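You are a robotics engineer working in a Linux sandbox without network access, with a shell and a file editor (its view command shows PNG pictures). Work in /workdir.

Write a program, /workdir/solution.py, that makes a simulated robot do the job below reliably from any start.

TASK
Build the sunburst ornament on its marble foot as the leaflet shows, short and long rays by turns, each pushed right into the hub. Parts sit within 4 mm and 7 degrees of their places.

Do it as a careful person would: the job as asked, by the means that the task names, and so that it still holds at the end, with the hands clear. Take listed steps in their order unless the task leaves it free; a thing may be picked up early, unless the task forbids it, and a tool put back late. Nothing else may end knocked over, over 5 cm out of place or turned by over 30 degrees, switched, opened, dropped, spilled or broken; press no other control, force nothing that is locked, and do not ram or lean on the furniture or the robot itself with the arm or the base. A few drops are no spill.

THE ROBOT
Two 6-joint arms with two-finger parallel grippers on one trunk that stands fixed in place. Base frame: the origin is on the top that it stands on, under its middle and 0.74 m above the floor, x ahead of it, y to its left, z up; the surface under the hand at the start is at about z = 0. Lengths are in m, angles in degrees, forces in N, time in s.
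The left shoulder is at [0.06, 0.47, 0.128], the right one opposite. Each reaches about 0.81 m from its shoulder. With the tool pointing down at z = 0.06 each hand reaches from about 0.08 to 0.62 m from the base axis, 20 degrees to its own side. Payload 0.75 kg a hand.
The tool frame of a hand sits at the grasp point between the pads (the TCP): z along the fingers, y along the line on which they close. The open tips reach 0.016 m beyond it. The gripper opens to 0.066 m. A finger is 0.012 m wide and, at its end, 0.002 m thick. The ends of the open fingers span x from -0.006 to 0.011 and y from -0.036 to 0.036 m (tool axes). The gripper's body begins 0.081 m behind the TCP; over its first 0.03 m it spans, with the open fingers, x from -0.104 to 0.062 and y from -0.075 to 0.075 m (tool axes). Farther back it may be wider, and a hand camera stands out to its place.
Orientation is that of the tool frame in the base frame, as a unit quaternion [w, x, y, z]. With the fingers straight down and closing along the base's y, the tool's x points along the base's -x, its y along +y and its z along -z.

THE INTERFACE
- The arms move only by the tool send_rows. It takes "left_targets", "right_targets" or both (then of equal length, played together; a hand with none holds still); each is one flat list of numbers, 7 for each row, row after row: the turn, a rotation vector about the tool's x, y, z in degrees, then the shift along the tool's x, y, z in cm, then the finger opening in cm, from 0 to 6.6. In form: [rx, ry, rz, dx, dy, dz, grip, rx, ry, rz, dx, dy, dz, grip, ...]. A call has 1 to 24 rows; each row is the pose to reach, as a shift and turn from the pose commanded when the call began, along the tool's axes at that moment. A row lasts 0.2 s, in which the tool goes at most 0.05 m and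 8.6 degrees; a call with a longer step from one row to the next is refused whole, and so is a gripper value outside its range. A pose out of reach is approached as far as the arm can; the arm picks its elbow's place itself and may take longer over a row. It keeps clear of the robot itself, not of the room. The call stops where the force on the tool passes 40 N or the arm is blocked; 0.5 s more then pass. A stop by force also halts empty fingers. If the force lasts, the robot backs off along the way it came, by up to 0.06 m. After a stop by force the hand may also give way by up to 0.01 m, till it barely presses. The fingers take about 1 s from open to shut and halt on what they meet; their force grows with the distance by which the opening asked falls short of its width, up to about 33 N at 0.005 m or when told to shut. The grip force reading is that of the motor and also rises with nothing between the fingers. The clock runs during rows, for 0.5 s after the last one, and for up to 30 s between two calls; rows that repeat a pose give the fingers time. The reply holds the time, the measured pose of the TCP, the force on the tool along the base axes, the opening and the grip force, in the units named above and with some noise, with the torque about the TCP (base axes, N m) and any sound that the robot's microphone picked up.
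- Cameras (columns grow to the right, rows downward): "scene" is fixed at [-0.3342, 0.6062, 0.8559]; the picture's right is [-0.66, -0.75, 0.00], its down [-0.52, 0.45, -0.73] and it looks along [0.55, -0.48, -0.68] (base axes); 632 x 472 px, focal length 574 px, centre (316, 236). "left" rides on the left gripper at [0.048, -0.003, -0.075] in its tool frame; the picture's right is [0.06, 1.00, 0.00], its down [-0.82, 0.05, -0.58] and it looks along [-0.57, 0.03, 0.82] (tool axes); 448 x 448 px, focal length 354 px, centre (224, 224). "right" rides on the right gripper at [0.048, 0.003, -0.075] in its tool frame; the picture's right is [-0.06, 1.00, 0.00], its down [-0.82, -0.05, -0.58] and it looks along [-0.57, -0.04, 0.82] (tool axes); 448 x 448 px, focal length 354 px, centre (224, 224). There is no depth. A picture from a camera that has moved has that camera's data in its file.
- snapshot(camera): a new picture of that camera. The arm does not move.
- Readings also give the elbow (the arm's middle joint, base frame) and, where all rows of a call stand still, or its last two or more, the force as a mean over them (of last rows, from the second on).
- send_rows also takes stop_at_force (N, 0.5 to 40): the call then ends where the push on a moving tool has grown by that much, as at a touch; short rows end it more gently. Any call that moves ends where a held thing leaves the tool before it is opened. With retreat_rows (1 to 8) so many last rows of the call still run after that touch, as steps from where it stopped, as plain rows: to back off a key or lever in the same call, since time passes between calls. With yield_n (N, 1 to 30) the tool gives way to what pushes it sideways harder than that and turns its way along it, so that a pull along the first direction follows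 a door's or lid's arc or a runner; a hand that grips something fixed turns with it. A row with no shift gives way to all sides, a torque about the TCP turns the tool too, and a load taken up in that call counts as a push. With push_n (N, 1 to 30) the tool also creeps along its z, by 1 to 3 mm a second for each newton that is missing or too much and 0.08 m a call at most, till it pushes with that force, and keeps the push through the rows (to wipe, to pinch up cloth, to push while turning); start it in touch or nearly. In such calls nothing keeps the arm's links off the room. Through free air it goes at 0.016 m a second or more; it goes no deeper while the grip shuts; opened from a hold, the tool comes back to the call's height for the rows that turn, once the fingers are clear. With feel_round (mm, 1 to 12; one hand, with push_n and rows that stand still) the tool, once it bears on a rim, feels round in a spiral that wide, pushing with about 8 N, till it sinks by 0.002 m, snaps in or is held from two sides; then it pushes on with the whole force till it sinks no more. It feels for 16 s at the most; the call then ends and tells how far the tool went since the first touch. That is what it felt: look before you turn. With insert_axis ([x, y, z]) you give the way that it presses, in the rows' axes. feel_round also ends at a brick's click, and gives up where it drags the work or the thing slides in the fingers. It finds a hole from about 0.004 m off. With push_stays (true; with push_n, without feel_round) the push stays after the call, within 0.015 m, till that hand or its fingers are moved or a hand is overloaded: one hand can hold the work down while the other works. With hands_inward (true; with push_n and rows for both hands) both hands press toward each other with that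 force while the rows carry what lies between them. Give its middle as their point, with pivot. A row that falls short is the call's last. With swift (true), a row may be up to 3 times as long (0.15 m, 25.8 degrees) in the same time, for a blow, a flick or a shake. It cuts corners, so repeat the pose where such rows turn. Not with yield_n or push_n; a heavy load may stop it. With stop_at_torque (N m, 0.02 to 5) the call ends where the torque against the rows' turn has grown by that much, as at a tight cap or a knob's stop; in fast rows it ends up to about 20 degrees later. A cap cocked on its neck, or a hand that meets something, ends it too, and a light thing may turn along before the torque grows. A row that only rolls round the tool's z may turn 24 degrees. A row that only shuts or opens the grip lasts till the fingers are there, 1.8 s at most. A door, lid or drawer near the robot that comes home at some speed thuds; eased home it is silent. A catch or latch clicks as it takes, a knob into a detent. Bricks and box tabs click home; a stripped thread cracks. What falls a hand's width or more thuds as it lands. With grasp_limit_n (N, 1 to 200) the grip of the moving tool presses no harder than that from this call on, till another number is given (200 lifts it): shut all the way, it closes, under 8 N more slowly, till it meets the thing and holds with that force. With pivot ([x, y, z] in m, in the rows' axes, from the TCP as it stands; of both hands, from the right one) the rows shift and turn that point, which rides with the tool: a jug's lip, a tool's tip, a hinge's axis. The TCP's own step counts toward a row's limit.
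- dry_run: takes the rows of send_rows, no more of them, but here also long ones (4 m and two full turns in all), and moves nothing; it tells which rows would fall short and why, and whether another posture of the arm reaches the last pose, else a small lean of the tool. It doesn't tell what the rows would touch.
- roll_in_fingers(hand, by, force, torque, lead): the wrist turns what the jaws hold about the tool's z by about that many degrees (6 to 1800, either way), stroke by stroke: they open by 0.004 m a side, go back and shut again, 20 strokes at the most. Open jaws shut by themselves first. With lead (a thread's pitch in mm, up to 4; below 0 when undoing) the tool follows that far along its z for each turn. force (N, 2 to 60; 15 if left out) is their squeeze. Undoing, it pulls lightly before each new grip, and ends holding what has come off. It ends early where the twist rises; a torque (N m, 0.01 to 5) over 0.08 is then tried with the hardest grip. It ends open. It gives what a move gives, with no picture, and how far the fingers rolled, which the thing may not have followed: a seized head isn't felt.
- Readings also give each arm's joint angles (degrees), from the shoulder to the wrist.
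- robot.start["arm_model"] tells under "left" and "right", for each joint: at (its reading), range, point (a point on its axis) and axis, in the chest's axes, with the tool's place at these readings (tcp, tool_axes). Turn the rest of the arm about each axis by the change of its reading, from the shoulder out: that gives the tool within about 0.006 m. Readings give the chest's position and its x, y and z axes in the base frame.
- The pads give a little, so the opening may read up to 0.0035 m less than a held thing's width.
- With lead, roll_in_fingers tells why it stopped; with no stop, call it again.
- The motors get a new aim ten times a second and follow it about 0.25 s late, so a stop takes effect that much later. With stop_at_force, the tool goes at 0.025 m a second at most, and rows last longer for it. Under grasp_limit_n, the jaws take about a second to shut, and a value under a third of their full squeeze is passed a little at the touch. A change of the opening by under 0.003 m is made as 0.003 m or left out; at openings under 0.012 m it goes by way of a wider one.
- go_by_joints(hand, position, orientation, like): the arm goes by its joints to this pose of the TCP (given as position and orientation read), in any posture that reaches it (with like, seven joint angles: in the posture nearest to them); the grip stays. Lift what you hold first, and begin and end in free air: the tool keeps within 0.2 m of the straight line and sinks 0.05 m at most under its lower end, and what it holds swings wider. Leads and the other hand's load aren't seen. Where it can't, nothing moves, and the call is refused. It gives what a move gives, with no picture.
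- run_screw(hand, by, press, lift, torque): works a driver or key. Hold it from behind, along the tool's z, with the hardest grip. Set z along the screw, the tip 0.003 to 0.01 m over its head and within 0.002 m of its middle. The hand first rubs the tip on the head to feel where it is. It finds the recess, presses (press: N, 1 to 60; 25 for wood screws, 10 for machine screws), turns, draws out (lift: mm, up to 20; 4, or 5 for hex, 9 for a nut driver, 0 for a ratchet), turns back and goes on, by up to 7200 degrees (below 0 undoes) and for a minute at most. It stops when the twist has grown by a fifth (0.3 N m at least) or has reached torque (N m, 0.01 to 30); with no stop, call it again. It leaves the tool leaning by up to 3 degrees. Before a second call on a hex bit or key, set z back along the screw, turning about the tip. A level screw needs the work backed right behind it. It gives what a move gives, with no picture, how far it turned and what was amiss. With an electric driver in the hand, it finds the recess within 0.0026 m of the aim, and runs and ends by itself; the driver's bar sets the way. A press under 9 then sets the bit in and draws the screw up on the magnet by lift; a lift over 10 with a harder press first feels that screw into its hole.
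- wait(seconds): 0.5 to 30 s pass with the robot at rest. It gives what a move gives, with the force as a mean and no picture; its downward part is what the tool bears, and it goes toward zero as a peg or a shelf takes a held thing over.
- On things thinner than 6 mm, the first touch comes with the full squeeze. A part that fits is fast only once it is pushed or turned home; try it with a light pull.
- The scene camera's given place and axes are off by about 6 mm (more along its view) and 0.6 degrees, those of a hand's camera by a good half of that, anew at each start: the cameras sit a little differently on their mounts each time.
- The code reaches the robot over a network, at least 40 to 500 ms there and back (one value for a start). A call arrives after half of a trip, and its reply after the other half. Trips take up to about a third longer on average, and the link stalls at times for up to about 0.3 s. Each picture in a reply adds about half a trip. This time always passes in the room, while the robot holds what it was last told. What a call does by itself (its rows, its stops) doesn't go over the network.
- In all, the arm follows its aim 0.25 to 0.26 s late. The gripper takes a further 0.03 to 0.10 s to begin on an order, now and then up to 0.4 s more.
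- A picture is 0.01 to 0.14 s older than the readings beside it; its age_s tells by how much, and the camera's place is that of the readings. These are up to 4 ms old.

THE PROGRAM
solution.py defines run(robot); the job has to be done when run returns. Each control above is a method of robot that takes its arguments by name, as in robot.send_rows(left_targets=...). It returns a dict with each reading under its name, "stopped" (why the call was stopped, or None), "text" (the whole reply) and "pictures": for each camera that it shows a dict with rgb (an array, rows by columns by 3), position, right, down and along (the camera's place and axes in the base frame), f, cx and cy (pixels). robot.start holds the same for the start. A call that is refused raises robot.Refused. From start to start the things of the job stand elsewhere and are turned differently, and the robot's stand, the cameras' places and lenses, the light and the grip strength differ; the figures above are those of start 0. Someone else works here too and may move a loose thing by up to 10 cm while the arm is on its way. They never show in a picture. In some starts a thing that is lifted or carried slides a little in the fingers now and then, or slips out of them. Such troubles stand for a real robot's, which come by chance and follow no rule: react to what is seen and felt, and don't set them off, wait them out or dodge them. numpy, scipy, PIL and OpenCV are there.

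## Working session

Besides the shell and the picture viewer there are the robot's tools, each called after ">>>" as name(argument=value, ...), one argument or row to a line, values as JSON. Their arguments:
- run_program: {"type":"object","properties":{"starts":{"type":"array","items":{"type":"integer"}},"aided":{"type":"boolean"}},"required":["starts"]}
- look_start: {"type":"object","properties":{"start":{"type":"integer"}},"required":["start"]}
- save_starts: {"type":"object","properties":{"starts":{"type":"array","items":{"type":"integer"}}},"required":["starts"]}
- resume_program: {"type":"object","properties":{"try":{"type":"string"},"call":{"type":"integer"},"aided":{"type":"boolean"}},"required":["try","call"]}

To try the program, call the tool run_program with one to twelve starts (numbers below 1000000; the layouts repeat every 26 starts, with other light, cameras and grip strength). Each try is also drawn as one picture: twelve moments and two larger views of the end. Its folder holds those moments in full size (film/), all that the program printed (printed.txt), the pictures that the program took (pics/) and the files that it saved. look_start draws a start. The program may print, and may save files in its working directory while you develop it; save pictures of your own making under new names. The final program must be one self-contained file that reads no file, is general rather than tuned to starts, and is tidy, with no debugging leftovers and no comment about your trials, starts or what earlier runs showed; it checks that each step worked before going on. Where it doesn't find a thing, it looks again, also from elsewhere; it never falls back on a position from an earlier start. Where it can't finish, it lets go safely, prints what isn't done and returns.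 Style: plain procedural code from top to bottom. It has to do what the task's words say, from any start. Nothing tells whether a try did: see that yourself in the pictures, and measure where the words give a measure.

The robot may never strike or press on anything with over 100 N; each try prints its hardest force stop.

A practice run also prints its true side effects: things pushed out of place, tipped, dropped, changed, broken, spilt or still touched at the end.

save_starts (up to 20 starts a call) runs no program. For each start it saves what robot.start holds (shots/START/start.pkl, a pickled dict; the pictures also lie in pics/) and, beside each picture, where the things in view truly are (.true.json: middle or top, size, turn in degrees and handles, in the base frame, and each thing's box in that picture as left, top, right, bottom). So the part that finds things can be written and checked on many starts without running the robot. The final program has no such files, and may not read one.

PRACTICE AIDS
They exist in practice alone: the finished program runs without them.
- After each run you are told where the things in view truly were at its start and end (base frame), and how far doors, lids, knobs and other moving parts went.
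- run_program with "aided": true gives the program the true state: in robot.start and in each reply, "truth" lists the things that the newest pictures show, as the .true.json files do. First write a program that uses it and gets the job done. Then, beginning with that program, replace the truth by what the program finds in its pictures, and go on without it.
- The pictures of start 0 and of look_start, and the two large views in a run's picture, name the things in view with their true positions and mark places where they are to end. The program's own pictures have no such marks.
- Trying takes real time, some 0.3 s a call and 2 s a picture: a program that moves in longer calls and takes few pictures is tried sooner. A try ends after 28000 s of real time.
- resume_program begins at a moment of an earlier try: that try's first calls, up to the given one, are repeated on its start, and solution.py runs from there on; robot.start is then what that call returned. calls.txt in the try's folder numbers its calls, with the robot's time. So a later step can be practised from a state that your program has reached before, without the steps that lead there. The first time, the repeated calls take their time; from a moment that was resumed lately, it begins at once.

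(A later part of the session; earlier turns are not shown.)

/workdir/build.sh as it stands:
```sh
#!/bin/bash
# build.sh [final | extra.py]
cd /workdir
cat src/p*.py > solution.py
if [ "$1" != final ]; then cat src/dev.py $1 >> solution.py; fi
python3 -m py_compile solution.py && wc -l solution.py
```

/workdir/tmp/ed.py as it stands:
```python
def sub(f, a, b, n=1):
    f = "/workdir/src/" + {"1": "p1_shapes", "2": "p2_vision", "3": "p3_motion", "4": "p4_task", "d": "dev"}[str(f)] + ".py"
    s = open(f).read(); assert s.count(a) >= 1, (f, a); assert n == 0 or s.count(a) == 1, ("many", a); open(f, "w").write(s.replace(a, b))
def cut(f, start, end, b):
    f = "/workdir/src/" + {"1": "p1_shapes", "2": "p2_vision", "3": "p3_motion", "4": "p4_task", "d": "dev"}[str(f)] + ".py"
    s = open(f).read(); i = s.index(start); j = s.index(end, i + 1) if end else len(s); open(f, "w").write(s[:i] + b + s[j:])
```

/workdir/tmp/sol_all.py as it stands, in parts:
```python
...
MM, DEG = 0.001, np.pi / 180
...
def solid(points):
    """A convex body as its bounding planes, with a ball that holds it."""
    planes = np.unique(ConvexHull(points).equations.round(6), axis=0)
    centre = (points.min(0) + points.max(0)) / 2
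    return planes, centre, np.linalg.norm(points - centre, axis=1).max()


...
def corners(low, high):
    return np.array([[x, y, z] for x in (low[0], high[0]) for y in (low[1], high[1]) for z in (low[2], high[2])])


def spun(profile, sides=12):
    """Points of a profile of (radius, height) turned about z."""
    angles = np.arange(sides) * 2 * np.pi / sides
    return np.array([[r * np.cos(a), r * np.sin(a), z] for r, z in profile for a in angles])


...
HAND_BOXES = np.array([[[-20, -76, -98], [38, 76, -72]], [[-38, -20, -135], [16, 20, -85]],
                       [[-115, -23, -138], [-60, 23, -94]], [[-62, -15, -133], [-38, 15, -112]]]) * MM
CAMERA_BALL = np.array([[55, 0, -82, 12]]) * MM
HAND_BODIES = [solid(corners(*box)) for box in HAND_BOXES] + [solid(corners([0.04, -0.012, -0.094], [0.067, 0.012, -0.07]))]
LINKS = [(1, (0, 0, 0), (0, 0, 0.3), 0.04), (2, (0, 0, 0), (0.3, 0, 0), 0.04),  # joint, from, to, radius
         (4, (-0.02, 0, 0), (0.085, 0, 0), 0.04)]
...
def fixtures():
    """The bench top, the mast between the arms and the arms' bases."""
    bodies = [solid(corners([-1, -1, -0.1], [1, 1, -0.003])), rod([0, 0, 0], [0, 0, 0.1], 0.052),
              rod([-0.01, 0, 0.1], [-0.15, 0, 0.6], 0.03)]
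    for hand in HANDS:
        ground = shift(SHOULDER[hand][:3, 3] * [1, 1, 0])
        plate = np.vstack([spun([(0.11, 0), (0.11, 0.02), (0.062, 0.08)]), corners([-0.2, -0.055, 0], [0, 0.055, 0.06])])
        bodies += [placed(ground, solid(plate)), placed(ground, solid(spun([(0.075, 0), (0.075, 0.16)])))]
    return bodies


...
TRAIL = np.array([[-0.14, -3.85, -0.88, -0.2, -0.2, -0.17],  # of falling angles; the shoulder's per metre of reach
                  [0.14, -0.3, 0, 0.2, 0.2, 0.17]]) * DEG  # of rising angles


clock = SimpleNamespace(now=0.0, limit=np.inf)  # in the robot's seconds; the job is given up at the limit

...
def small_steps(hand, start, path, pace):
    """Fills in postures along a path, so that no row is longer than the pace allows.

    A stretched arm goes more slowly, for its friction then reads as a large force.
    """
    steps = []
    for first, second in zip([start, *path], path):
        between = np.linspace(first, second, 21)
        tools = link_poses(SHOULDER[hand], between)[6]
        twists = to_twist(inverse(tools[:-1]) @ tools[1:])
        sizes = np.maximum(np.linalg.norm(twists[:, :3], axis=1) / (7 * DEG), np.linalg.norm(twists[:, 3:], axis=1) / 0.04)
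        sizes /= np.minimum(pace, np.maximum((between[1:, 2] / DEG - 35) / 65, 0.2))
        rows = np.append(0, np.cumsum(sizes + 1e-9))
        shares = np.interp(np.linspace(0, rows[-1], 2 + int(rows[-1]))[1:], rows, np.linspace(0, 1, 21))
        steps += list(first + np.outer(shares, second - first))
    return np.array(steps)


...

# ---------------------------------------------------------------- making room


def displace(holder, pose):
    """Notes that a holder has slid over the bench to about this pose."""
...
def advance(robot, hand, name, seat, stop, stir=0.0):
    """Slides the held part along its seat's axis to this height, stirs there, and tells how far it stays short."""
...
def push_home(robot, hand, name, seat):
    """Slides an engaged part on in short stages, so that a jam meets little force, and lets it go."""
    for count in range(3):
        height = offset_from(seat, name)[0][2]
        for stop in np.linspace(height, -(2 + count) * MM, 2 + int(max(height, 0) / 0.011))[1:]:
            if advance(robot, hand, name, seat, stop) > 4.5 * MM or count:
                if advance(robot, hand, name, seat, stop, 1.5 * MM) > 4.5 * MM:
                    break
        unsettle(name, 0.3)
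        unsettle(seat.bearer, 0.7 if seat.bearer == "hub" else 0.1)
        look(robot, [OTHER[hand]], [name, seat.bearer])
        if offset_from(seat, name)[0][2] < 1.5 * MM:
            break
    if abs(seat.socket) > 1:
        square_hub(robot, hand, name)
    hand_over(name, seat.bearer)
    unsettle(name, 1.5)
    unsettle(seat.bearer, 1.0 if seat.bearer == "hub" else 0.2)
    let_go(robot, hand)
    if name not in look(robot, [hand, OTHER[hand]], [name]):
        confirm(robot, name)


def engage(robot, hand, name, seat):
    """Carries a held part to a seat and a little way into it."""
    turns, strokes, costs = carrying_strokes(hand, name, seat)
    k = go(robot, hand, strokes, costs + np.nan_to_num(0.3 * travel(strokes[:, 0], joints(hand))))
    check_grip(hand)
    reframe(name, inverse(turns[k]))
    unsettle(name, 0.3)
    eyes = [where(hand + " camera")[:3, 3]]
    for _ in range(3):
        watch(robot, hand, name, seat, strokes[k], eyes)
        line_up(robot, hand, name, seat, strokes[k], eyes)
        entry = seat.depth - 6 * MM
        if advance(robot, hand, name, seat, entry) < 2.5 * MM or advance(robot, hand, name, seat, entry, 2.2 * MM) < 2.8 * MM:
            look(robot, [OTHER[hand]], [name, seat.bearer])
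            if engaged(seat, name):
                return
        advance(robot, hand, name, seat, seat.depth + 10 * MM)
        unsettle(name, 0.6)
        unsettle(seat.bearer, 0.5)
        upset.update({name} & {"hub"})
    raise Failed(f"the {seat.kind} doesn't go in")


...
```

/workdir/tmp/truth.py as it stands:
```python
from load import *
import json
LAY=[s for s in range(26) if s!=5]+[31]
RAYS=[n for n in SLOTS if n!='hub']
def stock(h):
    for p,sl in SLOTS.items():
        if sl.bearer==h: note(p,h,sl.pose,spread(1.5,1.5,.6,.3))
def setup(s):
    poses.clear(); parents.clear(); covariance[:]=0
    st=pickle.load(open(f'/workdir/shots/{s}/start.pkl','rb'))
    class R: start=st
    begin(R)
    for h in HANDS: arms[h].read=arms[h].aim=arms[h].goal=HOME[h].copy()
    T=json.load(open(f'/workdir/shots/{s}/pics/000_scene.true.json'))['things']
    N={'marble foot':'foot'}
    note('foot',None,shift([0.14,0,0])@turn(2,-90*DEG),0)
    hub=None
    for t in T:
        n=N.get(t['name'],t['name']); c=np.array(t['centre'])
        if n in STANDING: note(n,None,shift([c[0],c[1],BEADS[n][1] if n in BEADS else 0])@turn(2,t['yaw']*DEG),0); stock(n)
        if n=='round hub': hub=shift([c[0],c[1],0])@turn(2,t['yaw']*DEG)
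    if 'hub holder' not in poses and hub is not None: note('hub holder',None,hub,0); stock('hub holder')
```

View /workdir/tmp/m.png

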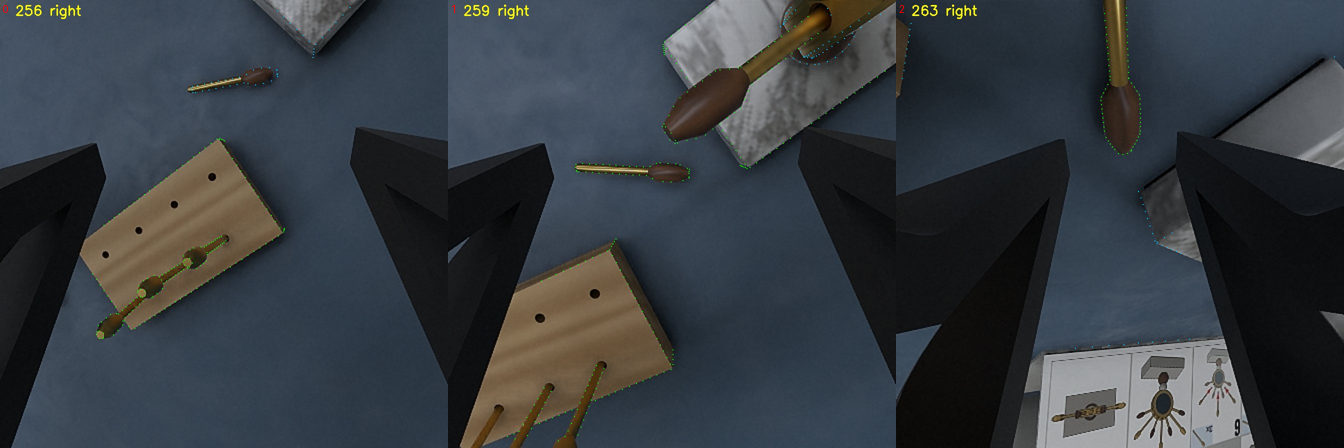

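```bash
cd /workdir/tmp && cat feas.py | head -40; (python3 feas.py 1 2 4 > f1.txt 2>&1 & python3 feas.py 11 19 0 > f2.txt 2>&1; wait); cat f1.txt f2.txt | cut -c1-220; cd ..; awk 'length>120 {print FILENAME":"FNR": "length}' src/p*.py
```

```text
from truth import *
def seq(s,jit=None,upto=10):
    setup(s); origins.clear(); out=[]; t0=time.time(); tag=['']
    if jit: jit()
    def drag(robot,p):
        a=where(p.name); tag[0]+=f"<{p.name[0]} {((p.end-a)[:2,3]*1000).round()} {to_twist(inverse(a)@p.end)[2]/DEG:.0f} {p.hand[0]}{p.best:.1f} {p.grips.opening*1000:.0f}@{p.grips.tools[p.costs.argmin()][0,3]*1000:.0f}>"; displace(p.name,p.end)
    def pick(robot,hand,name,grips):
        plan=plan_grip(hand,name,grips,way_out(name)); b=parents[name]
        note(name,hand,inverse(turn(2,-grips.skew)@grips.tools[plan.costs.argmin()]),0)
        if grips.skew: displace(b,poses[b]@turn(2,.8*grips.skew)); tag[0]+=f"<sk{grips.skew/DEG:.0f}>"
        tag[0]+=f"{hand[0]}{plan.best:.1f}"
    M.drag,M.pick=drag,pick
    def rake(robot,b): tag[0]+='<RAKE>'; poses[b]=shift(0.06*X)@poses[b]
    M.rake=rake; M.confirm=lambda *a:None
    for seat in SEATS[:upto]:
        tag[0]=''; t=time.time()
        names=[n for n in THINGS if kind_of(n)==seat.kind and parents[n]!=seat.bearer]
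        try:
            if seat.kind in RAY_LENGTH: put_back(None,"hub holder" if seat.kind=="short ray" else "ray holder")
        except Failed as e: tag[0]+='<NOBACK>'
        try:
            name=fetch(None,names,seat); own=carrying_strokes(parents[name],name,seat)[2].min(); tag[0]+='P' if own>AWKWARD else f'/{own:.0f}' if own>4 else ''
        except Failed as e: name=names[0]; tag[0]+='FAIL'
        out.append(tag[0]+(f"({time.time()-t:.0f}s)" if time.time()-t>8 else ''))
        note(name,seat.bearer,seat.pose,0)
    print(s,*out,f"{time.time()-t0:.0f}s",flush=True)
if __name__=='__main__':
    for s in map(int,sys.argv[1:]): seq(s)
1 l5.1 l4.6 l6.3 r1.7 l2.8 r1.4 r8.6P r1.4 l4.1 r1.7 40s
2 l4.9 l4.4 <sk24>l5.6 r1.7 l4.2 r5.3 <r [200.  10.] 0 r1.3 29@3>l2.1(83s) <r [-200.  -10.] -0 r1.9 66@0>r1.5 l4.8 r2.5 113s
4 l5.1 l4.5 <sk32>l9.5 <h [0. 0.] -26 l7.7 24@0>r1.6(9s) l1.7 r2.1 l5.8 r1.5 l2.3 r2.0 43s
11 l5.2 r4.5 <sk-24>l10.2/5 r1.4 r2.9 r1.9 r8.9P r1.4 l4.9 r1.7 40s
19 l5.2 l4.6 r4.7 r5.4 <r [239. -21.] 0 r1.3 29@2>l1.9(85s) r1.4 l4.0 <r [-240.   21.] -0 r1.3 66@0>r1.7 r7.3 r2.1 111s
0 r5.1 <h [119.  17.] 0 l1.7 34@-7>l5.3(53s) l3.7 <h [-119.  -17.] 0 l3.3 24@-9>r1.4 r2.7 r1.4 l3.7 r1.4 l3.9 r1.7 68s
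src/p1_shapes.py:358: 124
src/p1_shapes.py:397: 121
src/p3_motion.py:229: 123
src/p4_task.py:600: 126
```

```bash
cd /workdir/tmp && cat > e4.py <<'EOF'
from ed import *
sub(1, '''HAND_BODIES = [solid(corners(*box)) for box in HAND_BOXES] + [solid(corners([0.04, -0.012, -0.094], [0.067, 0.012, -0.07]))]
''', '''CAMERA_BOX = np.array([[40, -12, -94], [67, 12, -70]]) * MM
HAND_BODIES = [solid(corners(*box)) for box in (*HAND_BOXES, CAMERA_BOX)]
''')
sub(1, '''        plate = np.vstack([spun([(0.11, 0), (0.11, 0.02), (0.062, 0.08)]), corners([-0.2, -0.055, 0], [0, 0.055, 0.06])])
''', '''        plate = np.vstack([spun([(0.11, 0), (0.11, 0.02), (0.062, 0.08)]),
                           corners([-0.2, -0.055, 0], [0, 0.055, 0.06])])
''')
sub(3, '''        sizes = np.maximum(np.linalg.norm(twists[:, :3], axis=1) / (7 * DEG), np.linalg.norm(twists[:, 3:], axis=1) / 0.04)
''', '''        sizes = (np.linalg.norm(twists.reshape(-1, 2, 3), axis=2) / [7 * DEG, 0.04]).max(1)
''')
sub(4, '''        if advance(robot, hand, name, seat, entry) < 2.5 * MM or advance(robot, hand, name, seat, entry, 2.2 * MM) < 2.8 * MM:
''', '''        if (advance(robot, hand, name, seat, entry) < 2.5 * MM
                or advance(robot, hand, name, seat, entry, stir=2.2 * MM) < 2.8 * MM):
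''')
sub(4, "advance(robot, hand, name, seat, stop, 1.5 * MM)", "advance(robot, hand, name, seat, stop, stir=1.5 * MM)")
sub(4, "making room\n\n\n", "making room\n\n")
sub(3, "* DEG  # of rising angles\n\n\nclock", "* DEG  # of rising angles\nclock")
EOF
python3 e4.py; cd ..; ./build.sh; awk 'length>120 {print FILENAME":"FNR": "length}' src/p*.py; cat tmp/final.py
```

```text
2455 solution.py
from load import *
import re
def final(run):
    L=open(run+'/dev.txt').read().split('\n')[-22:]; P={}; par={}
    for l in L:
        m=re.search(r'\]\s+(.+?) on (.+?) \[(.*?)\] rot \[(.*?)\]',l)
        if m: P[m[1]]=from_twist(np.r_[np.array(m[4].split(),float)*DEG,np.array(m[3].split(),float)*MM]); par[m[1]]=m[2]
    return P,par
for run in sys.argv[1:]:
    P,par=final(run)
    if par.get('hub')!='foot': continue
    H=P['hub']; H0=SEATS[2].pose; out=[]
    if H[0,0]<0: continue
    for n in RAYS:
        if par[n]!='hub': continue
        c=Z*RAY_LENGTH[kind_of(n)]/2; s=min(SEATS[3:],key=lambda s:np.linalg.norm(s.pose[:3,3]-P[n][:3,3]))
        dh=carry(P[n],c[None])[0]-carry(s.pose,c[None])[0]; df=carry(H@P[n],c[None])[0]-carry(H0@s.pose,c[None])[0]
        out.append((s.socket,f"{s.socket}:{np.linalg.norm(dh)*1000:.1f}/{np.linalg.norm(df)*1000:.1f}/{np.degrees(np.arccos((H@P[n])[:3,2]@s.pose[:3,2])):.0f}d"))
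    d=to_twist(inverse(H0)@H)
    print(run.split('/')[-1][4:].ljust(8),'hub',(d[3:]*1000).round(1),(d[:3]/DEG).round(1),*[o[1] for o in sorted(out)])
```

>>> run_program(
  starts=[79,97,81,91,85,92,78,89,57,82],
)

```text
start 79: the program ran to its end; ended at 811 s after 446 calls; force stops 1, the hardest at 40 N; side effects: none; picture: runs/037_start79/film.png
truly, at the start (base frame, m): large bead middle [0.246, 0.046, 0.016], turned -160.0 degrees; small bead middle [-0.003, 0.292, 0.011], turned -51.0 degrees; round hub middle [0.195, 0.26, 0.064], turned -69.0 degrees; short ray middle [0.191, -0.205, 0.049], turned -101.0 degrees; long ray middle [0.236, -0.239, 0.066], turned -101.0 degrees; short ray middle [0.182, -0.249, 0.049], turned -101.0 degrees; long ray middle [0.227, -0.28, 0.066], turned -101.0 degrees; short ray middle [0.174, -0.292, 0.049], turned -101.0 degrees; long ray middle [0.223, -0.324, 0.066], turned -101.0 degrees; short ray middle [0.165, -0.335, 0.049], turned -101.0 degrees; marble foot middle [0.14, 0.0, 0.053], turned -90.0 degrees; hub holder middle [0.195, 0.26, 0.019], turned -69.0 degrees; ray holder middle [0.204, -0.275, 0.014], turned -101.0 degrees; leaflet middle [0.448, 0.309, 0.133], turned -76.0 degrees
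truly, at the end (base frame, m): large bead middle [0.14, -0.001, 0.048], turned -177.0 degrees; small bead middle [0.141, 0.0, 0.075], turned 17.0 degrees; round hub middle [0.14, 0.0, 0.126], turned 90.0 degrees; short ray middle [0.141, 0.027, 0.179], turned -151.0 degrees; long ray middle [0.143, 0.06, 0.174], turned -150.0 degrees; short ray middle [0.141, -0.025, 0.18], turned 138.0 degrees; long ray middle [0.14, 0.003, 0.203], turned -156.0 degrees; short ray middle [0.141, 0.058, 0.141], turned -13.0 degrees; long ray middle [0.142, -0.059, 0.176], turned 113.0 degrees; short ray middle [0.141, -0.057, 0.143], turned 166.0 degrees; leaflet middle [0.448, 0.309, 0.133], turned -76.0 degrees; ray holder middle [0.204, -0.275, 0.014], turned -101.0 degrees; hub holder middle [0.194, 0.257, 0.019], turned -70.0 degrees
the right arm stopped: stopped in row 2 (right hand): the force on the tool passed its limit at 40 N (the readings are from after the stop); the commanded pose is now the measured one
The ornament is built.

start 97: the program ran to its end; ended at 880 s after 441 calls; force stops 0; side effects: none; picture: runs/037_start97/film.png
truly, at the start (base frame, m): large bead middle [0.022, 0.291, 0.016], turned 86.0 degrees; small bead middle [0.167, 0.308, 0.011], turned -123.0 degrees; round hub middle [0.14, 0.153, 0.064], turned -50.0 degrees; short ray middle [-0.016, -0.114, 0.049], turned -95.0 degrees; long ray middle [0.032, -0.142, 0.066], turned -95.0 degrees; short ray middle [-0.02, -0.157, 0.049], turned -95.0 degrees; long ray middle [0.028, -0.183, 0.066], turned -95.0 degrees; short ray middle [-0.023, -0.201, 0.049], turned -95.0 degrees; long ray middle [0.029, -0.228, 0.066], turned -95.0 degrees; short ray middle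 [-0.027, -0.245, 0.049], turned -95.0 degrees; leaflet middle [0.379, 0.211, 0.133], turned -80.0 degrees; marble foot middle [0.14, 0.0, 0.053], turned -90.0 degrees; hub holder middle [0.14, 0.153, 0.019], turned -50.0 degrees
truly, at the end (base frame, m): large bead middle [0.14, -0.001, 0.048], turned 153.0 degrees; small bead middle [0.141, 0.0, 0.075], turned -30.0 degrees; round hub middle [0.139, 0.0, 0.126], turned -90.0 degrees; short ray middle [0.138, 0.027, 0.179], turned -139.0 degrees; long ray middle [0.137, 0.001, 0.203], turned -136.0 degrees; short ray middle [0.139, 0.058, 0.142], turned 176.0 degrees; long ray middle [0.137, 0.06, 0.175], turned -139.0 degrees; short ray middle [0.139, -0.057, 0.143], turned 3.0 degrees; long ray middle [0.138, -0.059, 0.176], turned -157.0 degrees; short ray middle [0.137, -0.025, 0.18], turned -139.0 degrees; leaflet middle [0.379, 0.211, 0.133], turned -80.0 degrees; hub holder middle [0.14, 0.152, 0.019], turned -50.0 degrees
The ornament is built.

start 81: the program ran to its end; ended at 1017 s after 426 calls; force stops 0; side effects: none; picture: runs/037_start81/film.png
truly, at the start (base frame, m): large bead middle [0.181, 0.095, 0.016], turned -105.0 degrees; small bead middle [0.055, 0.144, 0.011], turned 156.0 degrees; round hub middle [0.173, 0.21, 0.064], turned -106.0 degrees; short ray middle [0.135, -0.179, 0.049], turned -110.0 degrees; long ray middle [0.174, -0.219, 0.066], turned -110.0 degrees; short ray middle [0.12, -0.221, 0.049], turned -110.0 degrees; long ray middle [0.159, -0.258, 0.066], turned -110.0 degrees; short ray middle [0.105, -0.262, 0.049], turned -110.0 degrees; long ray middle [0.148, -0.302, 0.066], turned -110.0 degrees; short ray middle [0.09, -0.304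, 0.049], turned -110.0 degrees; leaflet middle [0.397, 0.284, 0.133], turned -81.0 degrees; ray holder middle [0.137, -0.25, 0.014], turned -110.0 degrees
truly, at the end (base frame, m): large bead middle [0.14, -0.051, 0.048], turned -69.0 degrees; small bead middle [0.14, -0.051, 0.075], turned -163.0 degrees; round hub middle [0.14, -0.049, 0.126], turned -90.0 degrees; short ray middle [0.14, -0.022, 0.179], turned -167.0 degrees; long ray middle [0.14, 0.011, 0.174], turned -171.0 degrees; short ray middle [0.142, 0.009, 0.141], turned 174.0 degrees; long ray middle [0.139, -0.046, 0.203], turned -156.0 degrees; short ray middle [0.141, -0.107, 0.143], turned -15.0 degrees; long ray middle [0.141, -0.108, 0.176], turned -170.0 degrees; short ray middle [0.141, -0.074, 0.18], turned -138.0 degrees; leaflet middle [0.397, 0.284, 0.133], turned -81.0 degrees; ray holder middle [0.138, -0.244, 0.014], turned -107.0 degrees; hub holder middle [0.173, 0.209, 0.019], turned -106.0 degrees
The ornament is built.

start 91: the program ran to its end; ended at 1088 s after 480 calls; force stops 0; side effects: none; picture: runs/037_start91/film.png
truly, at the start (base frame, m): large bead middle [-0.004, 0.216, 0.016], turned -104.0 degrees; small bead middle [0.227, -0.022, 0.011], turned 91.0 degrees; round hub middle [0.184, 0.25, 0.064], turned -78.0 degrees; short ray middle [0.061, -0.16, 0.049], turned -61.0 degrees; long ray middle [0.117, -0.157, 0.066], turned -61.0 degrees; short ray middle [0.082, -0.199, 0.049], turned -61.0 degrees; long ray middle [0.136, -0.194, 0.066], turned -61.0 degrees; short ray middle [0.103, -0.237, 0.049], turned -61.0 degrees; long ray middle [0.161, -0.231, 0.066], turned -61.0 degrees; short ray middle [0.125, -0.276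, 0.049], turned -61.0 degrees; marble foot middle [0.14, 0.0, 0.053], turned -90.0 degrees; leaflet middle [0.442, 0.244, 0.133], turned -73.0 degrees; hub holder middle [0.184, 0.25, 0.019], turned -78.0 degrees; ray holder middle [0.115, -0.206, 0.014], turned -61.0 degrees
truly, at the end (base frame, m): large bead middle [0.141, 0.0, 0.048], turned -75.0 degrees; small bead middle [0.141, 0.0, 0.075], turned 117.0 degrees; round hub middle [0.14, 0.0, 0.126], turned -90.0 degrees; short ray middle [0.139, 0.057, 0.142], turned 172.0 degrees; long ray middle [0.14, 0.0, 0.203], turned -69.0 degrees; short ray middle [0.14, -0.058, 0.143], turned 15.0 degrees; long ray middle [0.141, 0.059, 0.175], turned -67.0 degrees; short ray middle [0.14, 0.026, 0.18], turned -54.0 degrees; long ray middle [0.141, -0.06, 0.176], turned -32.0 degrees; short ray middle [0.139, -0.026, 0.18], turned -71.0 degrees; leaflet middle [0.442, 0.244, 0.133], turned -73.0 degrees; hub holder middle [0.184, 0.25, 0.019], turned -78.0 degrees; ray holder middle [0.139, -0.202, 0.014], turned -50.0 degrees
The ornament is built.

start 85: the program ran to its end; ended at 797 s after 428 calls; force stops 0; side effects: none; picture: runs/037_start85/film.png
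truly, at the start (base frame, m): large bead middle [0.288, -0.037, 0.016], turned -4.0 degrees; small bead middle [0.147, 0.276, 0.011], turned -40.0 degrees; round hub middle [0.163, 0.071, 0.064], turned -80.0 degrees; short ray middle [0.16, -0.255, 0.049], turned -62.0 degrees; long ray middle [0.216, -0.252, 0.066], turned -62.0 degrees; short ray middle [0.18, -0.293, 0.049], turned -62.0 degrees; long ray middle [0.234, -0.29, 0.066], turned -62.0 degrees; short ray middle [0.201, -0.332, 0.049], turned -62.0 degrees; long ray middle [0.259, -0.327, 0.066], turned -62.0 degrees; short ray middle [0.221, -0.371, 0.049], turned -62.0 degrees; ray holder middle [0.213, -0.301, 0.014], turned -62.0 degrees; leaflet middle [0.444, 0.234, 0.133], turned -80.0 degrees; marble foot middle [0.14, -0.1, 0.053], turned -90.0 degrees
truly, at the end (base frame, m): large bead middle [0.14, -0.1, 0.048], turned 48.0 degrees; small bead middle [0.14, -0.1, 0.075], turned -12.0 degrees; round hub middle [0.14, -0.099, 0.126], turned -90.0 degrees; short ray middle [0.141, -0.156, 0.143], turned -135.0 degrees; long ray middle [0.142, -0.096, 0.203], turned -82.0 degrees; short ray middle [0.141, -0.041, 0.141], turned 166.0 degrees; long ray middle [0.139, -0.039, 0.174], turned -114.0 degrees; short ray middle [0.14, -0.072, 0.179], turned -37.0 degrees; long ray middle [0.141, -0.158, 0.176], turned -124.0 degrees; short ray middle [0.141, -0.124, 0.18], turned -42.0 degrees; ray holder middle [0.213, -0.301, 0.014], turned -62.0 degrees; leaflet middle [0.444, 0.234, 0.133], turned -80.0 degrees
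The ornament is built.

start 92: the program ran to its end; ended at 954 s after 476 calls; force stops 0; side effects: none; picture: runs/037_start92/film.png
truly, at the start (base frame, m): large bead middle [0.328, -0.038, 0.016], turned 102.0 degrees; small bead middle [-0.002, 0.296, 0.011], turned 50.0 degrees; round hub middle [0.108, 0.272, 0.064], turned -116.0 degrees; short ray middle [0.063, -0.2, 0.049], turned -74.0 degrees; long ray middle [0.118, -0.21, 0.066], turned -74.0 degrees; short ray middle [0.075, -0.243, 0.049], turned -74.0 degrees; long ray middle [0.129, -0.25, 0.066], turned -74.0 degrees; short ray middle [0.087, -0.285, 0.049], turned -74.0 degrees; long ray middle [0.145, -0.292, 0.066], turned -74.0 degrees; short ray middle [0.099, -0.327, 0.049], turned -74.0 degrees; leaflet middle [0.434, 0.364, 0.133], turned -76.0 degrees; ray holder middle [0.106, -0.257, 0.014], turned -74.0 degrees; hub holder middle [0.108, 0.272, 0.019], turned -116.0 degrees
truly, at the end (base frame, m): large bead middle [0.14, 0.001, 0.048], turned 127.0 degrees; small bead middle [0.14, 0.0, 0.075], turned 116.0 degrees; round hub middle [0.14, 0.001, 0.126], turned -90.0 degrees; short ray middle [0.14, 0.028, 0.179], turned -180.0 degrees; long ray middle [0.14, 0.003, 0.203], turned -68.0 degrees; short ray middle [0.139, 0.059, 0.141], turned 169.0 degrees; long ray middle [0.139, 0.061, 0.174], turned -157.0 degrees; short ray middle [0.14, -0.056, 0.144], turned -1.0 degrees; long ray middle [0.141, -0.058, 0.176], turned -148.0 degrees; short ray middle [0.141, -0.024, 0.18], turned -120.0 degrees; leaflet middle [0.434, 0.364, 0.133], turned -76.0 degrees; hub holder middle [0.108, 0.271, 0.019], turned -116.0 degrees; ray holder middle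 [0.122, -0.231, 0.014], turned -83.0 degrees
the left arm finds no way there
the left arm finds no way there
the left arm finds no way there
The ornament is built.

start 78: the program ran to its end; ended at 854 s after 463 calls; force stops 0; side effects: none; picture: runs/037_start78/film.png
truly, at the start (base frame, m): large bead middle [0.284, -0.04, 0.016], turned -83.0 degrees; small bead middle [-0.032, 0.208, 0.011], turned -84.0 degrees; short ray middle [0.181, -0.237, 0.049], turned -61.0 degrees; long ray middle [0.237, -0.234, 0.066], turned -61.0 degrees; short ray middle [0.202, -0.276, 0.049], turned -61.0 degrees; long ray middle [0.256, -0.271, 0.066], turned -61.0 degrees; short ray middle [0.223, -0.315, 0.049], turned -61.0 degrees; long ray middle [0.281, -0.309, 0.066], turned -61.0 degrees; short ray middle [0.244, -0.353, 0.049], turned -61.0 degrees; marble foot middle [0.14, 0.0, 0.053], turned -90.0 degrees; ray holder middle [0.235, -0.283, 0.014], turned -61.0 degrees; hub holder middle [0.067, 0.238, 0.019], turned -122.0 degrees; leaflet middle [0.409, 0.375, 0.133], turned -92.0 degrees
truly, at the end (base frame, m): large bead middle [0.14, 0.001, 0.048], turned -60.0 degrees; small bead middle [0.14, -0.001, 0.075], turned -53.0 degrees; round hub middle [0.14, 0.0, 0.126], turned -90.0 degrees; short ray middle [0.141, 0.058, 0.141], turned -178.0 degrees; long ray middle [0.141, 0.061, 0.174], turned -148.0 degrees; short ray middle [0.141, -0.057, 0.143], turned 5.0 degrees; long ray middle [0.14, 0.003, 0.203], turned 150.0 degrees; short ray middle [0.139, 0.027, 0.179], turned -36.0 degrees; long ray middle [0.141, -0.058, 0.176], turned -140.0 degrees; short ray middle [0.14, -0.025, 0.18], turned -42.0 degrees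; leaflet middle [0.409, 0.375, 0.133], turned -92.0 degrees; ray holder middle [0.235, -0.283, 0.014], turned -61.0 degrees; hub holder middle [0.069, 0.239, 0.019], turned -123.0 degrees
The ornament is built.

start 89: the program ran to its end; ended at 791 s after 460 calls; force stops 0; side effects: none; picture: runs/037_start89/film.png
truly, at the start (base frame, m): large bead middle [0.161, 0.355, 0.016], turned -155.0 degrees; small bead middle [0.318, 0.024, 0.011], turned 172.0 degrees; round hub middle [0.075, 0.171, 0.064], turned -76.0 degrees; short ray middle [0.102, -0.196, 0.049], turned -52.0 degrees; long ray middle [0.156, -0.184, 0.066], turned -52.0 degrees; short ray middle [0.129, -0.231, 0.049], turned -52.0 degrees; long ray middle [0.182, -0.217, 0.066], turned -52.0 degrees; short ray middle [0.156, -0.265, 0.049], turned -52.0 degrees; long ray middle [0.213, -0.25, 0.066], turned -52.0 degrees; short ray middle [0.183, -0.3, 0.049], turned -52.0 degrees; leaflet middle [0.415, 0.349, 0.133], turned -67.0 degrees; marble foot middle [0.14, 0.0, 0.053], turned -90.0 degrees; ray holder middle [0.163, -0.232, 0.014], turned -52.0 degrees; hub holder middle [0.075, 0.171, 0.019], turned -76.0 degrees
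truly, at the end (base frame, m): large bead middle [0.14, -0.001, 0.048], turned -26.0 degrees; small bead middle [0.141, 0.0, 0.075], turned 148.0 degrees; round hub middle [0.14, 0.001, 0.126], turned -90.0 degrees; short ray middle [0.14, 0.058, 0.142], turned -180.0 degrees; long ray middle [0.14, 0.061, 0.174], turned -65.0 degrees; short ray middle [0.14, -0.057, 0.143], turned 135.0 degrees; long ray middle [0.14, 0.003, 0.203], turned -76.0 degrees; short ray middle [0.139, 0.028, 0.179], turned -41.0 degrees; long ray middle [0.139, -0.058, 0.176], turned -67.0 degrees; short ray middle [0.141, -0.024, 0.18], turned -58.0 degrees; leaflet middle [0.415, 0.349, 0.133], turned -67.0 degrees; ray holder middle [0.163, -0.232, 0.014], turned -52.0 degrees
the large bead is not where it was
The ornament is built.

start 57: the program ran to its end; ended at 1205 s after 507 calls; force stops 0; side effects: none; picture: runs/037_start57/film.png
truly, at the start (base frame, m): large bead middle [0.157, 0.123, 0.016], turned -145.0 degrees; small bead middle [-0.028, 0.17, 0.011], turned 70.0 degrees; round hub middle [0.113, 0.277, 0.064], turned -122.0 degrees; short ray middle [0.078, -0.195, 0.049], turned -79.0 degrees; long ray middle [0.132, -0.209, 0.066], turned -79.0 degrees; short ray middle [0.086, -0.238, 0.049], turned -79.0 degrees; long ray middle [0.139, -0.25, 0.066], turned -79.0 degrees; short ray middle [0.095, -0.282, 0.049], turned -79.0 degrees; long ray middle [0.152, -0.293, 0.066], turned -79.0 degrees; short ray middle [0.103, -0.325, 0.049], turned -79.0 degrees; marble foot middle [0.14, 0.0, 0.053], turned -90.0 degrees; ray holder middle [0.116, -0.255, 0.014], turned -79.0 degrees; hub holder middle [0.113, 0.277, 0.019],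 turned -122.0 degrees; leaflet middle [0.368, 0.354, 0.133], turned -82.0 degrees
truly, at the end (base frame, m): large bead middle [0.139, 0.0, 0.048], turned -134.0 degrees; small bead middle [0.14, 0.0, 0.075], turned 99.0 degrees; round hub middle [0.14, 0.001, 0.126], turned -90.0 degrees; short ray middle [0.139, 0.028, 0.179], turned 173.0 degrees; long ray middle [0.14, 0.003, 0.203], turned -87.0 degrees; short ray middle [0.139, 0.059, 0.141], turned 168.0 degrees; long ray middle [0.139, 0.061, 0.174], turned -114.0 degrees; short ray middle [0.14, -0.056, 0.143], turned -4.0 degrees; long ray middle [0.142, -0.057, 0.176], turned -45.0 degrees; short ray middle [0.14, -0.024, 0.18], turned -138.0 degrees; leaflet middle [0.368, 0.354, 0.133], turned -82.0 degrees; hub holder middle [0.116, 0.277, 0.019], turned -122.0 degrees; ray holder middle [0.122, -0.253, 0.014], turned -85.0 degrees
the large bead is not where it was
The ornament is built.

start 82: the program ran to its end; ended at 866 s after 408 calls; force stops 0; side effects: none; picture: runs/037_start82/film.png
truly, at the start (base frame, m): large bead middle [0.26, 0.218, 0.016], turned -26.0 degrees; small bead middle [0.283, 0.114, 0.011], turned -96.0 degrees; round hub middle [0.036, 0.284, 0.064], turned -79.0 degrees; short ray middle [0.18, -0.103, 0.049], turned -107.0 degrees; long ray middle [0.221, -0.141, 0.066], turned -107.0 degrees; short ray middle [0.167, -0.145, 0.049], turned -107.0 degrees; long ray middle [0.208, -0.181, 0.066], turned -107.0 degrees; short ray middle [0.154, -0.187, 0.049], turned -107.0 degrees; long ray middle [0.198, -0.225, 0.066], turned -107.0 degrees; short ray middle [0.141, -0.229, 0.049], turned -107.0 degrees; ray holder middle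 [0.185, -0.174, 0.014], turned -107.0 degrees; marble foot middle [0.14, 0.05, 0.053], turned -90.0 degrees; leaflet middle [0.435, 0.409, 0.133], turned -84.0 degrees; hub holder middle [0.036, 0.284, 0.019], turned -79.0 degrees
truly, at the end (base frame, m): large bead middle [0.14, 0.049, 0.048], turned 3.0 degrees; small bead middle [0.14, 0.049, 0.075], turned -125.0 degrees; round hub middle [0.14, 0.051, 0.126], turned 91.0 degrees; short ray middle [0.14, 0.078, 0.179], turned -166.0 degrees; long ray middle [0.139, 0.111, 0.174], turned -112.0 degrees; short ray middle [0.14, 0.109, 0.141], turned -176.0 degrees; long ray middle [0.14, 0.053, 0.203], turned -161.0 degrees; short ray middle [0.139, -0.007, 0.143], turned -46.0 degrees; long ray middle [0.14, -0.008, 0.176], turned 9.0 degrees; short ray middle [0.141, 0.026, 0.18], turned -41.0 degrees; leaflet middle [0.435, 0.409, 0.133], turned -84.0 degrees; ray holder middle [0.185, -0.174, 0.014], turned -107.0 degrees; hub holder middle [0.033, 0.285, 0.019], turned -61.0 degrees
the large bead is not where it was
The ornament is built.
```

```bash
cd /workdir/tmp && python3 final.py ../runs/037_*; ls ../runs/037_start79 | grep -v -E "^(o0|ck)"; ls ../shots/1/ ../shots/1/pics 2>/dev/null; f=$(ls ../shots/1/*/*.true.json ../shots/1/*.true.json 2>/dev/null | head -1); python3 -c "
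import json,sys
d=json.load(open('$f')); print(json.dumps(d)[:1500])"
```

```text
start57  hub [-1.   0.5  0.3] [-1.  -0.9 -0.1] -3:1.9/2.9/5d -2:3.3/4.7/5d -1:2.0/3.6/4d 0:1.1/3.3/1d 1:1.6/1.2/3d 2:2.3/2.5/3d 3:1.3/1.2/3d
start78  hub [-0.4  0.1  0.3] [-0.5 -0.9  0. ] -3:1.9/2.7/4d -2:3.0/4.3/5d -1:1.8/2.8/4d 0:1.8/3.4/3d 1:1.8/0.9/3d 2:2.5/1.5/3d 3:1.8/1.0/3d
start79  hub [-0.   0.4  0.3] [-0.3 -0.8 -0.5] -3:1.5/2.5/5d -2:3.6/5.0/5d -1:1.5/2.6/4d 0:2.3/3.4/3d 1:1.7/1.0/3d 2:3.2/2.3/3d 3:2.0/1.2/3d
start81  hub [-1.2  0.6  0.6] [-0.5 -0.9 -0.3] -3:2.4/3.8/5d -2:3.3/5.0/5d -1:2.0/3.9/5d 0:2.6/4.7/4d 1:1.8/1.5/2d 2:2.8/1.0/2d 3:1.8/1.1/3d
start82  hub [-1.   0.4  0.5] [-0.2 -1.2  0.1] -3:1.7/3.1/5d -2:2.8/4.9/5d -1:1.8/3.8/4d 0:1.1/3.8/2d 1:1.9/1.1/3d 2:2.9/0.3/2d 3:2.3/0.7/3d
start85  hub [-0.9  0.9  0.6] [-1.1 -0.9 -0.4] -3:2.0/3.4/4d -2:3.9/4.9/5d -1:2.1/3.6/4d 0:3.5/6.6/6d 1:1.6/2.3/3d 2:2.4/2.2/2d 3:1.8/1.5/2d
start89  hub [-0.7 -0.4  0.4] [-0.  -1.1  0.4] -3:2.0/3.3/4d -2:3.1/4.7/5d -1:1.8/3.5/5d 0:1.4/3.7/3d 1:1.7/0.7/2d 2:3.0/0.9/3d 3:1.7/0.4/2d
start91  hub [ 0.2 -0.4  0.2] [-0.4 -0.2 -0.3] -3:2.1/2.0/4d -2:3.1/3.2/4d -1:1.7/1.7/4d 0:0.7/1.0/1d 1:1.5/1.5/3d 2:2.8/2.4/3d 3:1.7/1.3/3d
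start92  hub [-0.6  0.6  0.3] [-0.8 -0.9 -0.4] -3:2.3/2.8/5d -2:3.2/4.1/4d -1:1.8/3.1/4d 0:1.5/2.6/1d 1:1.4/1.8/2d 2:2.8/1.5/3d 3:1.5/0.1/2d
start97  hub [-0.3 -0.8  0.3] [ 1.2 -0.8 -0.1] -3:1.7/2.8/4d -2:2.4/4.2/4d -1:1.4/3.1/4d 0:0.7/3.0/1d 1:3.0/4.1/5d 2:3.1/2.8/3d 3:2.2/1.7/3d
calls.txt
dev.txt
film
film.png
log.pkl
pics
printed.txt
raw.pkl
solution.py
../shots/1/:
pics
start.pkl

../shots/1/pics:
000_left.json
000_left.png
000_left.true.json
000_right.json
000_right.png
000_right.true.json
000_scene.json
000_scene.png
000_scene.true.json
{"time_s": 0.0, "things": [{"name": "large bead", "centre": [0.246, 0.046, 0.016], "size": [0.039, 0.039, 0.032], "yaw": -160.0, "tilt": 0, "foot_top_z": [0.0, 0.032]}, {"name": "small bead", "centre": [-0.003, 0.292, 0.011], "size": [0.028, 0.028, 0.021], "yaw": -51.0, "tilt": 0, "foot_top_z": [0.0, 0.021]}, {"name": "round hub", "centre": [0.195, 0.26, 0.064], "size": [0.084, 0.018, 0.082], "yaw": -69.0, "tilt": 0, "foot_top_z": [0.023, 0.105]}, {"name": "short ray", "centre": [0.191, -0.205, 0.049], "size": [0.013, 0.013, 0.08], "yaw": -101.0, "tilt": 0, "foot_top_z": [0.009, 0.089]}, {"name": "long ray", "centre": [0.236, -0.239, 0.066], "size": [0.013, 0.013, 0.115], "yaw": -101.0, "tilt": 2, "foot_top_z": [0.008, 0.124]}, {"name": "short ray", "centre": [0.182, -0.249, 0.049], "size": [0.013, 0.013, 0.08], "yaw": -101.0, "tilt": 0, "foot_top_z": [0.009, 0.089]}, {"name": "long ray", "centre": [0.227, -0.28, 0.066], "size": [0.013, 0.013, 0.115], "yaw": -101.0, "tilt": 2, "foot_top_z": [0.008, 0.124]}, {"name": "short ray", "centre": [0.174, -0.292, 0.049], "size": [0.013, 0.013, 0.08], "yaw": -101.0, "tilt": 0, "foot_top_z": [0.009, 0.089]}, {"name": "long ray", "centre": [0.223, -0.324, 0.066], "size": [0.013, 0.013, 0.115],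 "yaw": -101.0, "tilt": 2, "foot_top_z": [0.008, 0.124]}, {"name": "short ray", "centre": [0.165, -0.335, 0.049], "size": [0.013, 0.013, 0.08], "yaw": -101.0, "tilt": 0, "foot_top_z": [0.009, 0.089]}, {"name": "leaflet", "centre": [0.448, 0.309, 0.1
```

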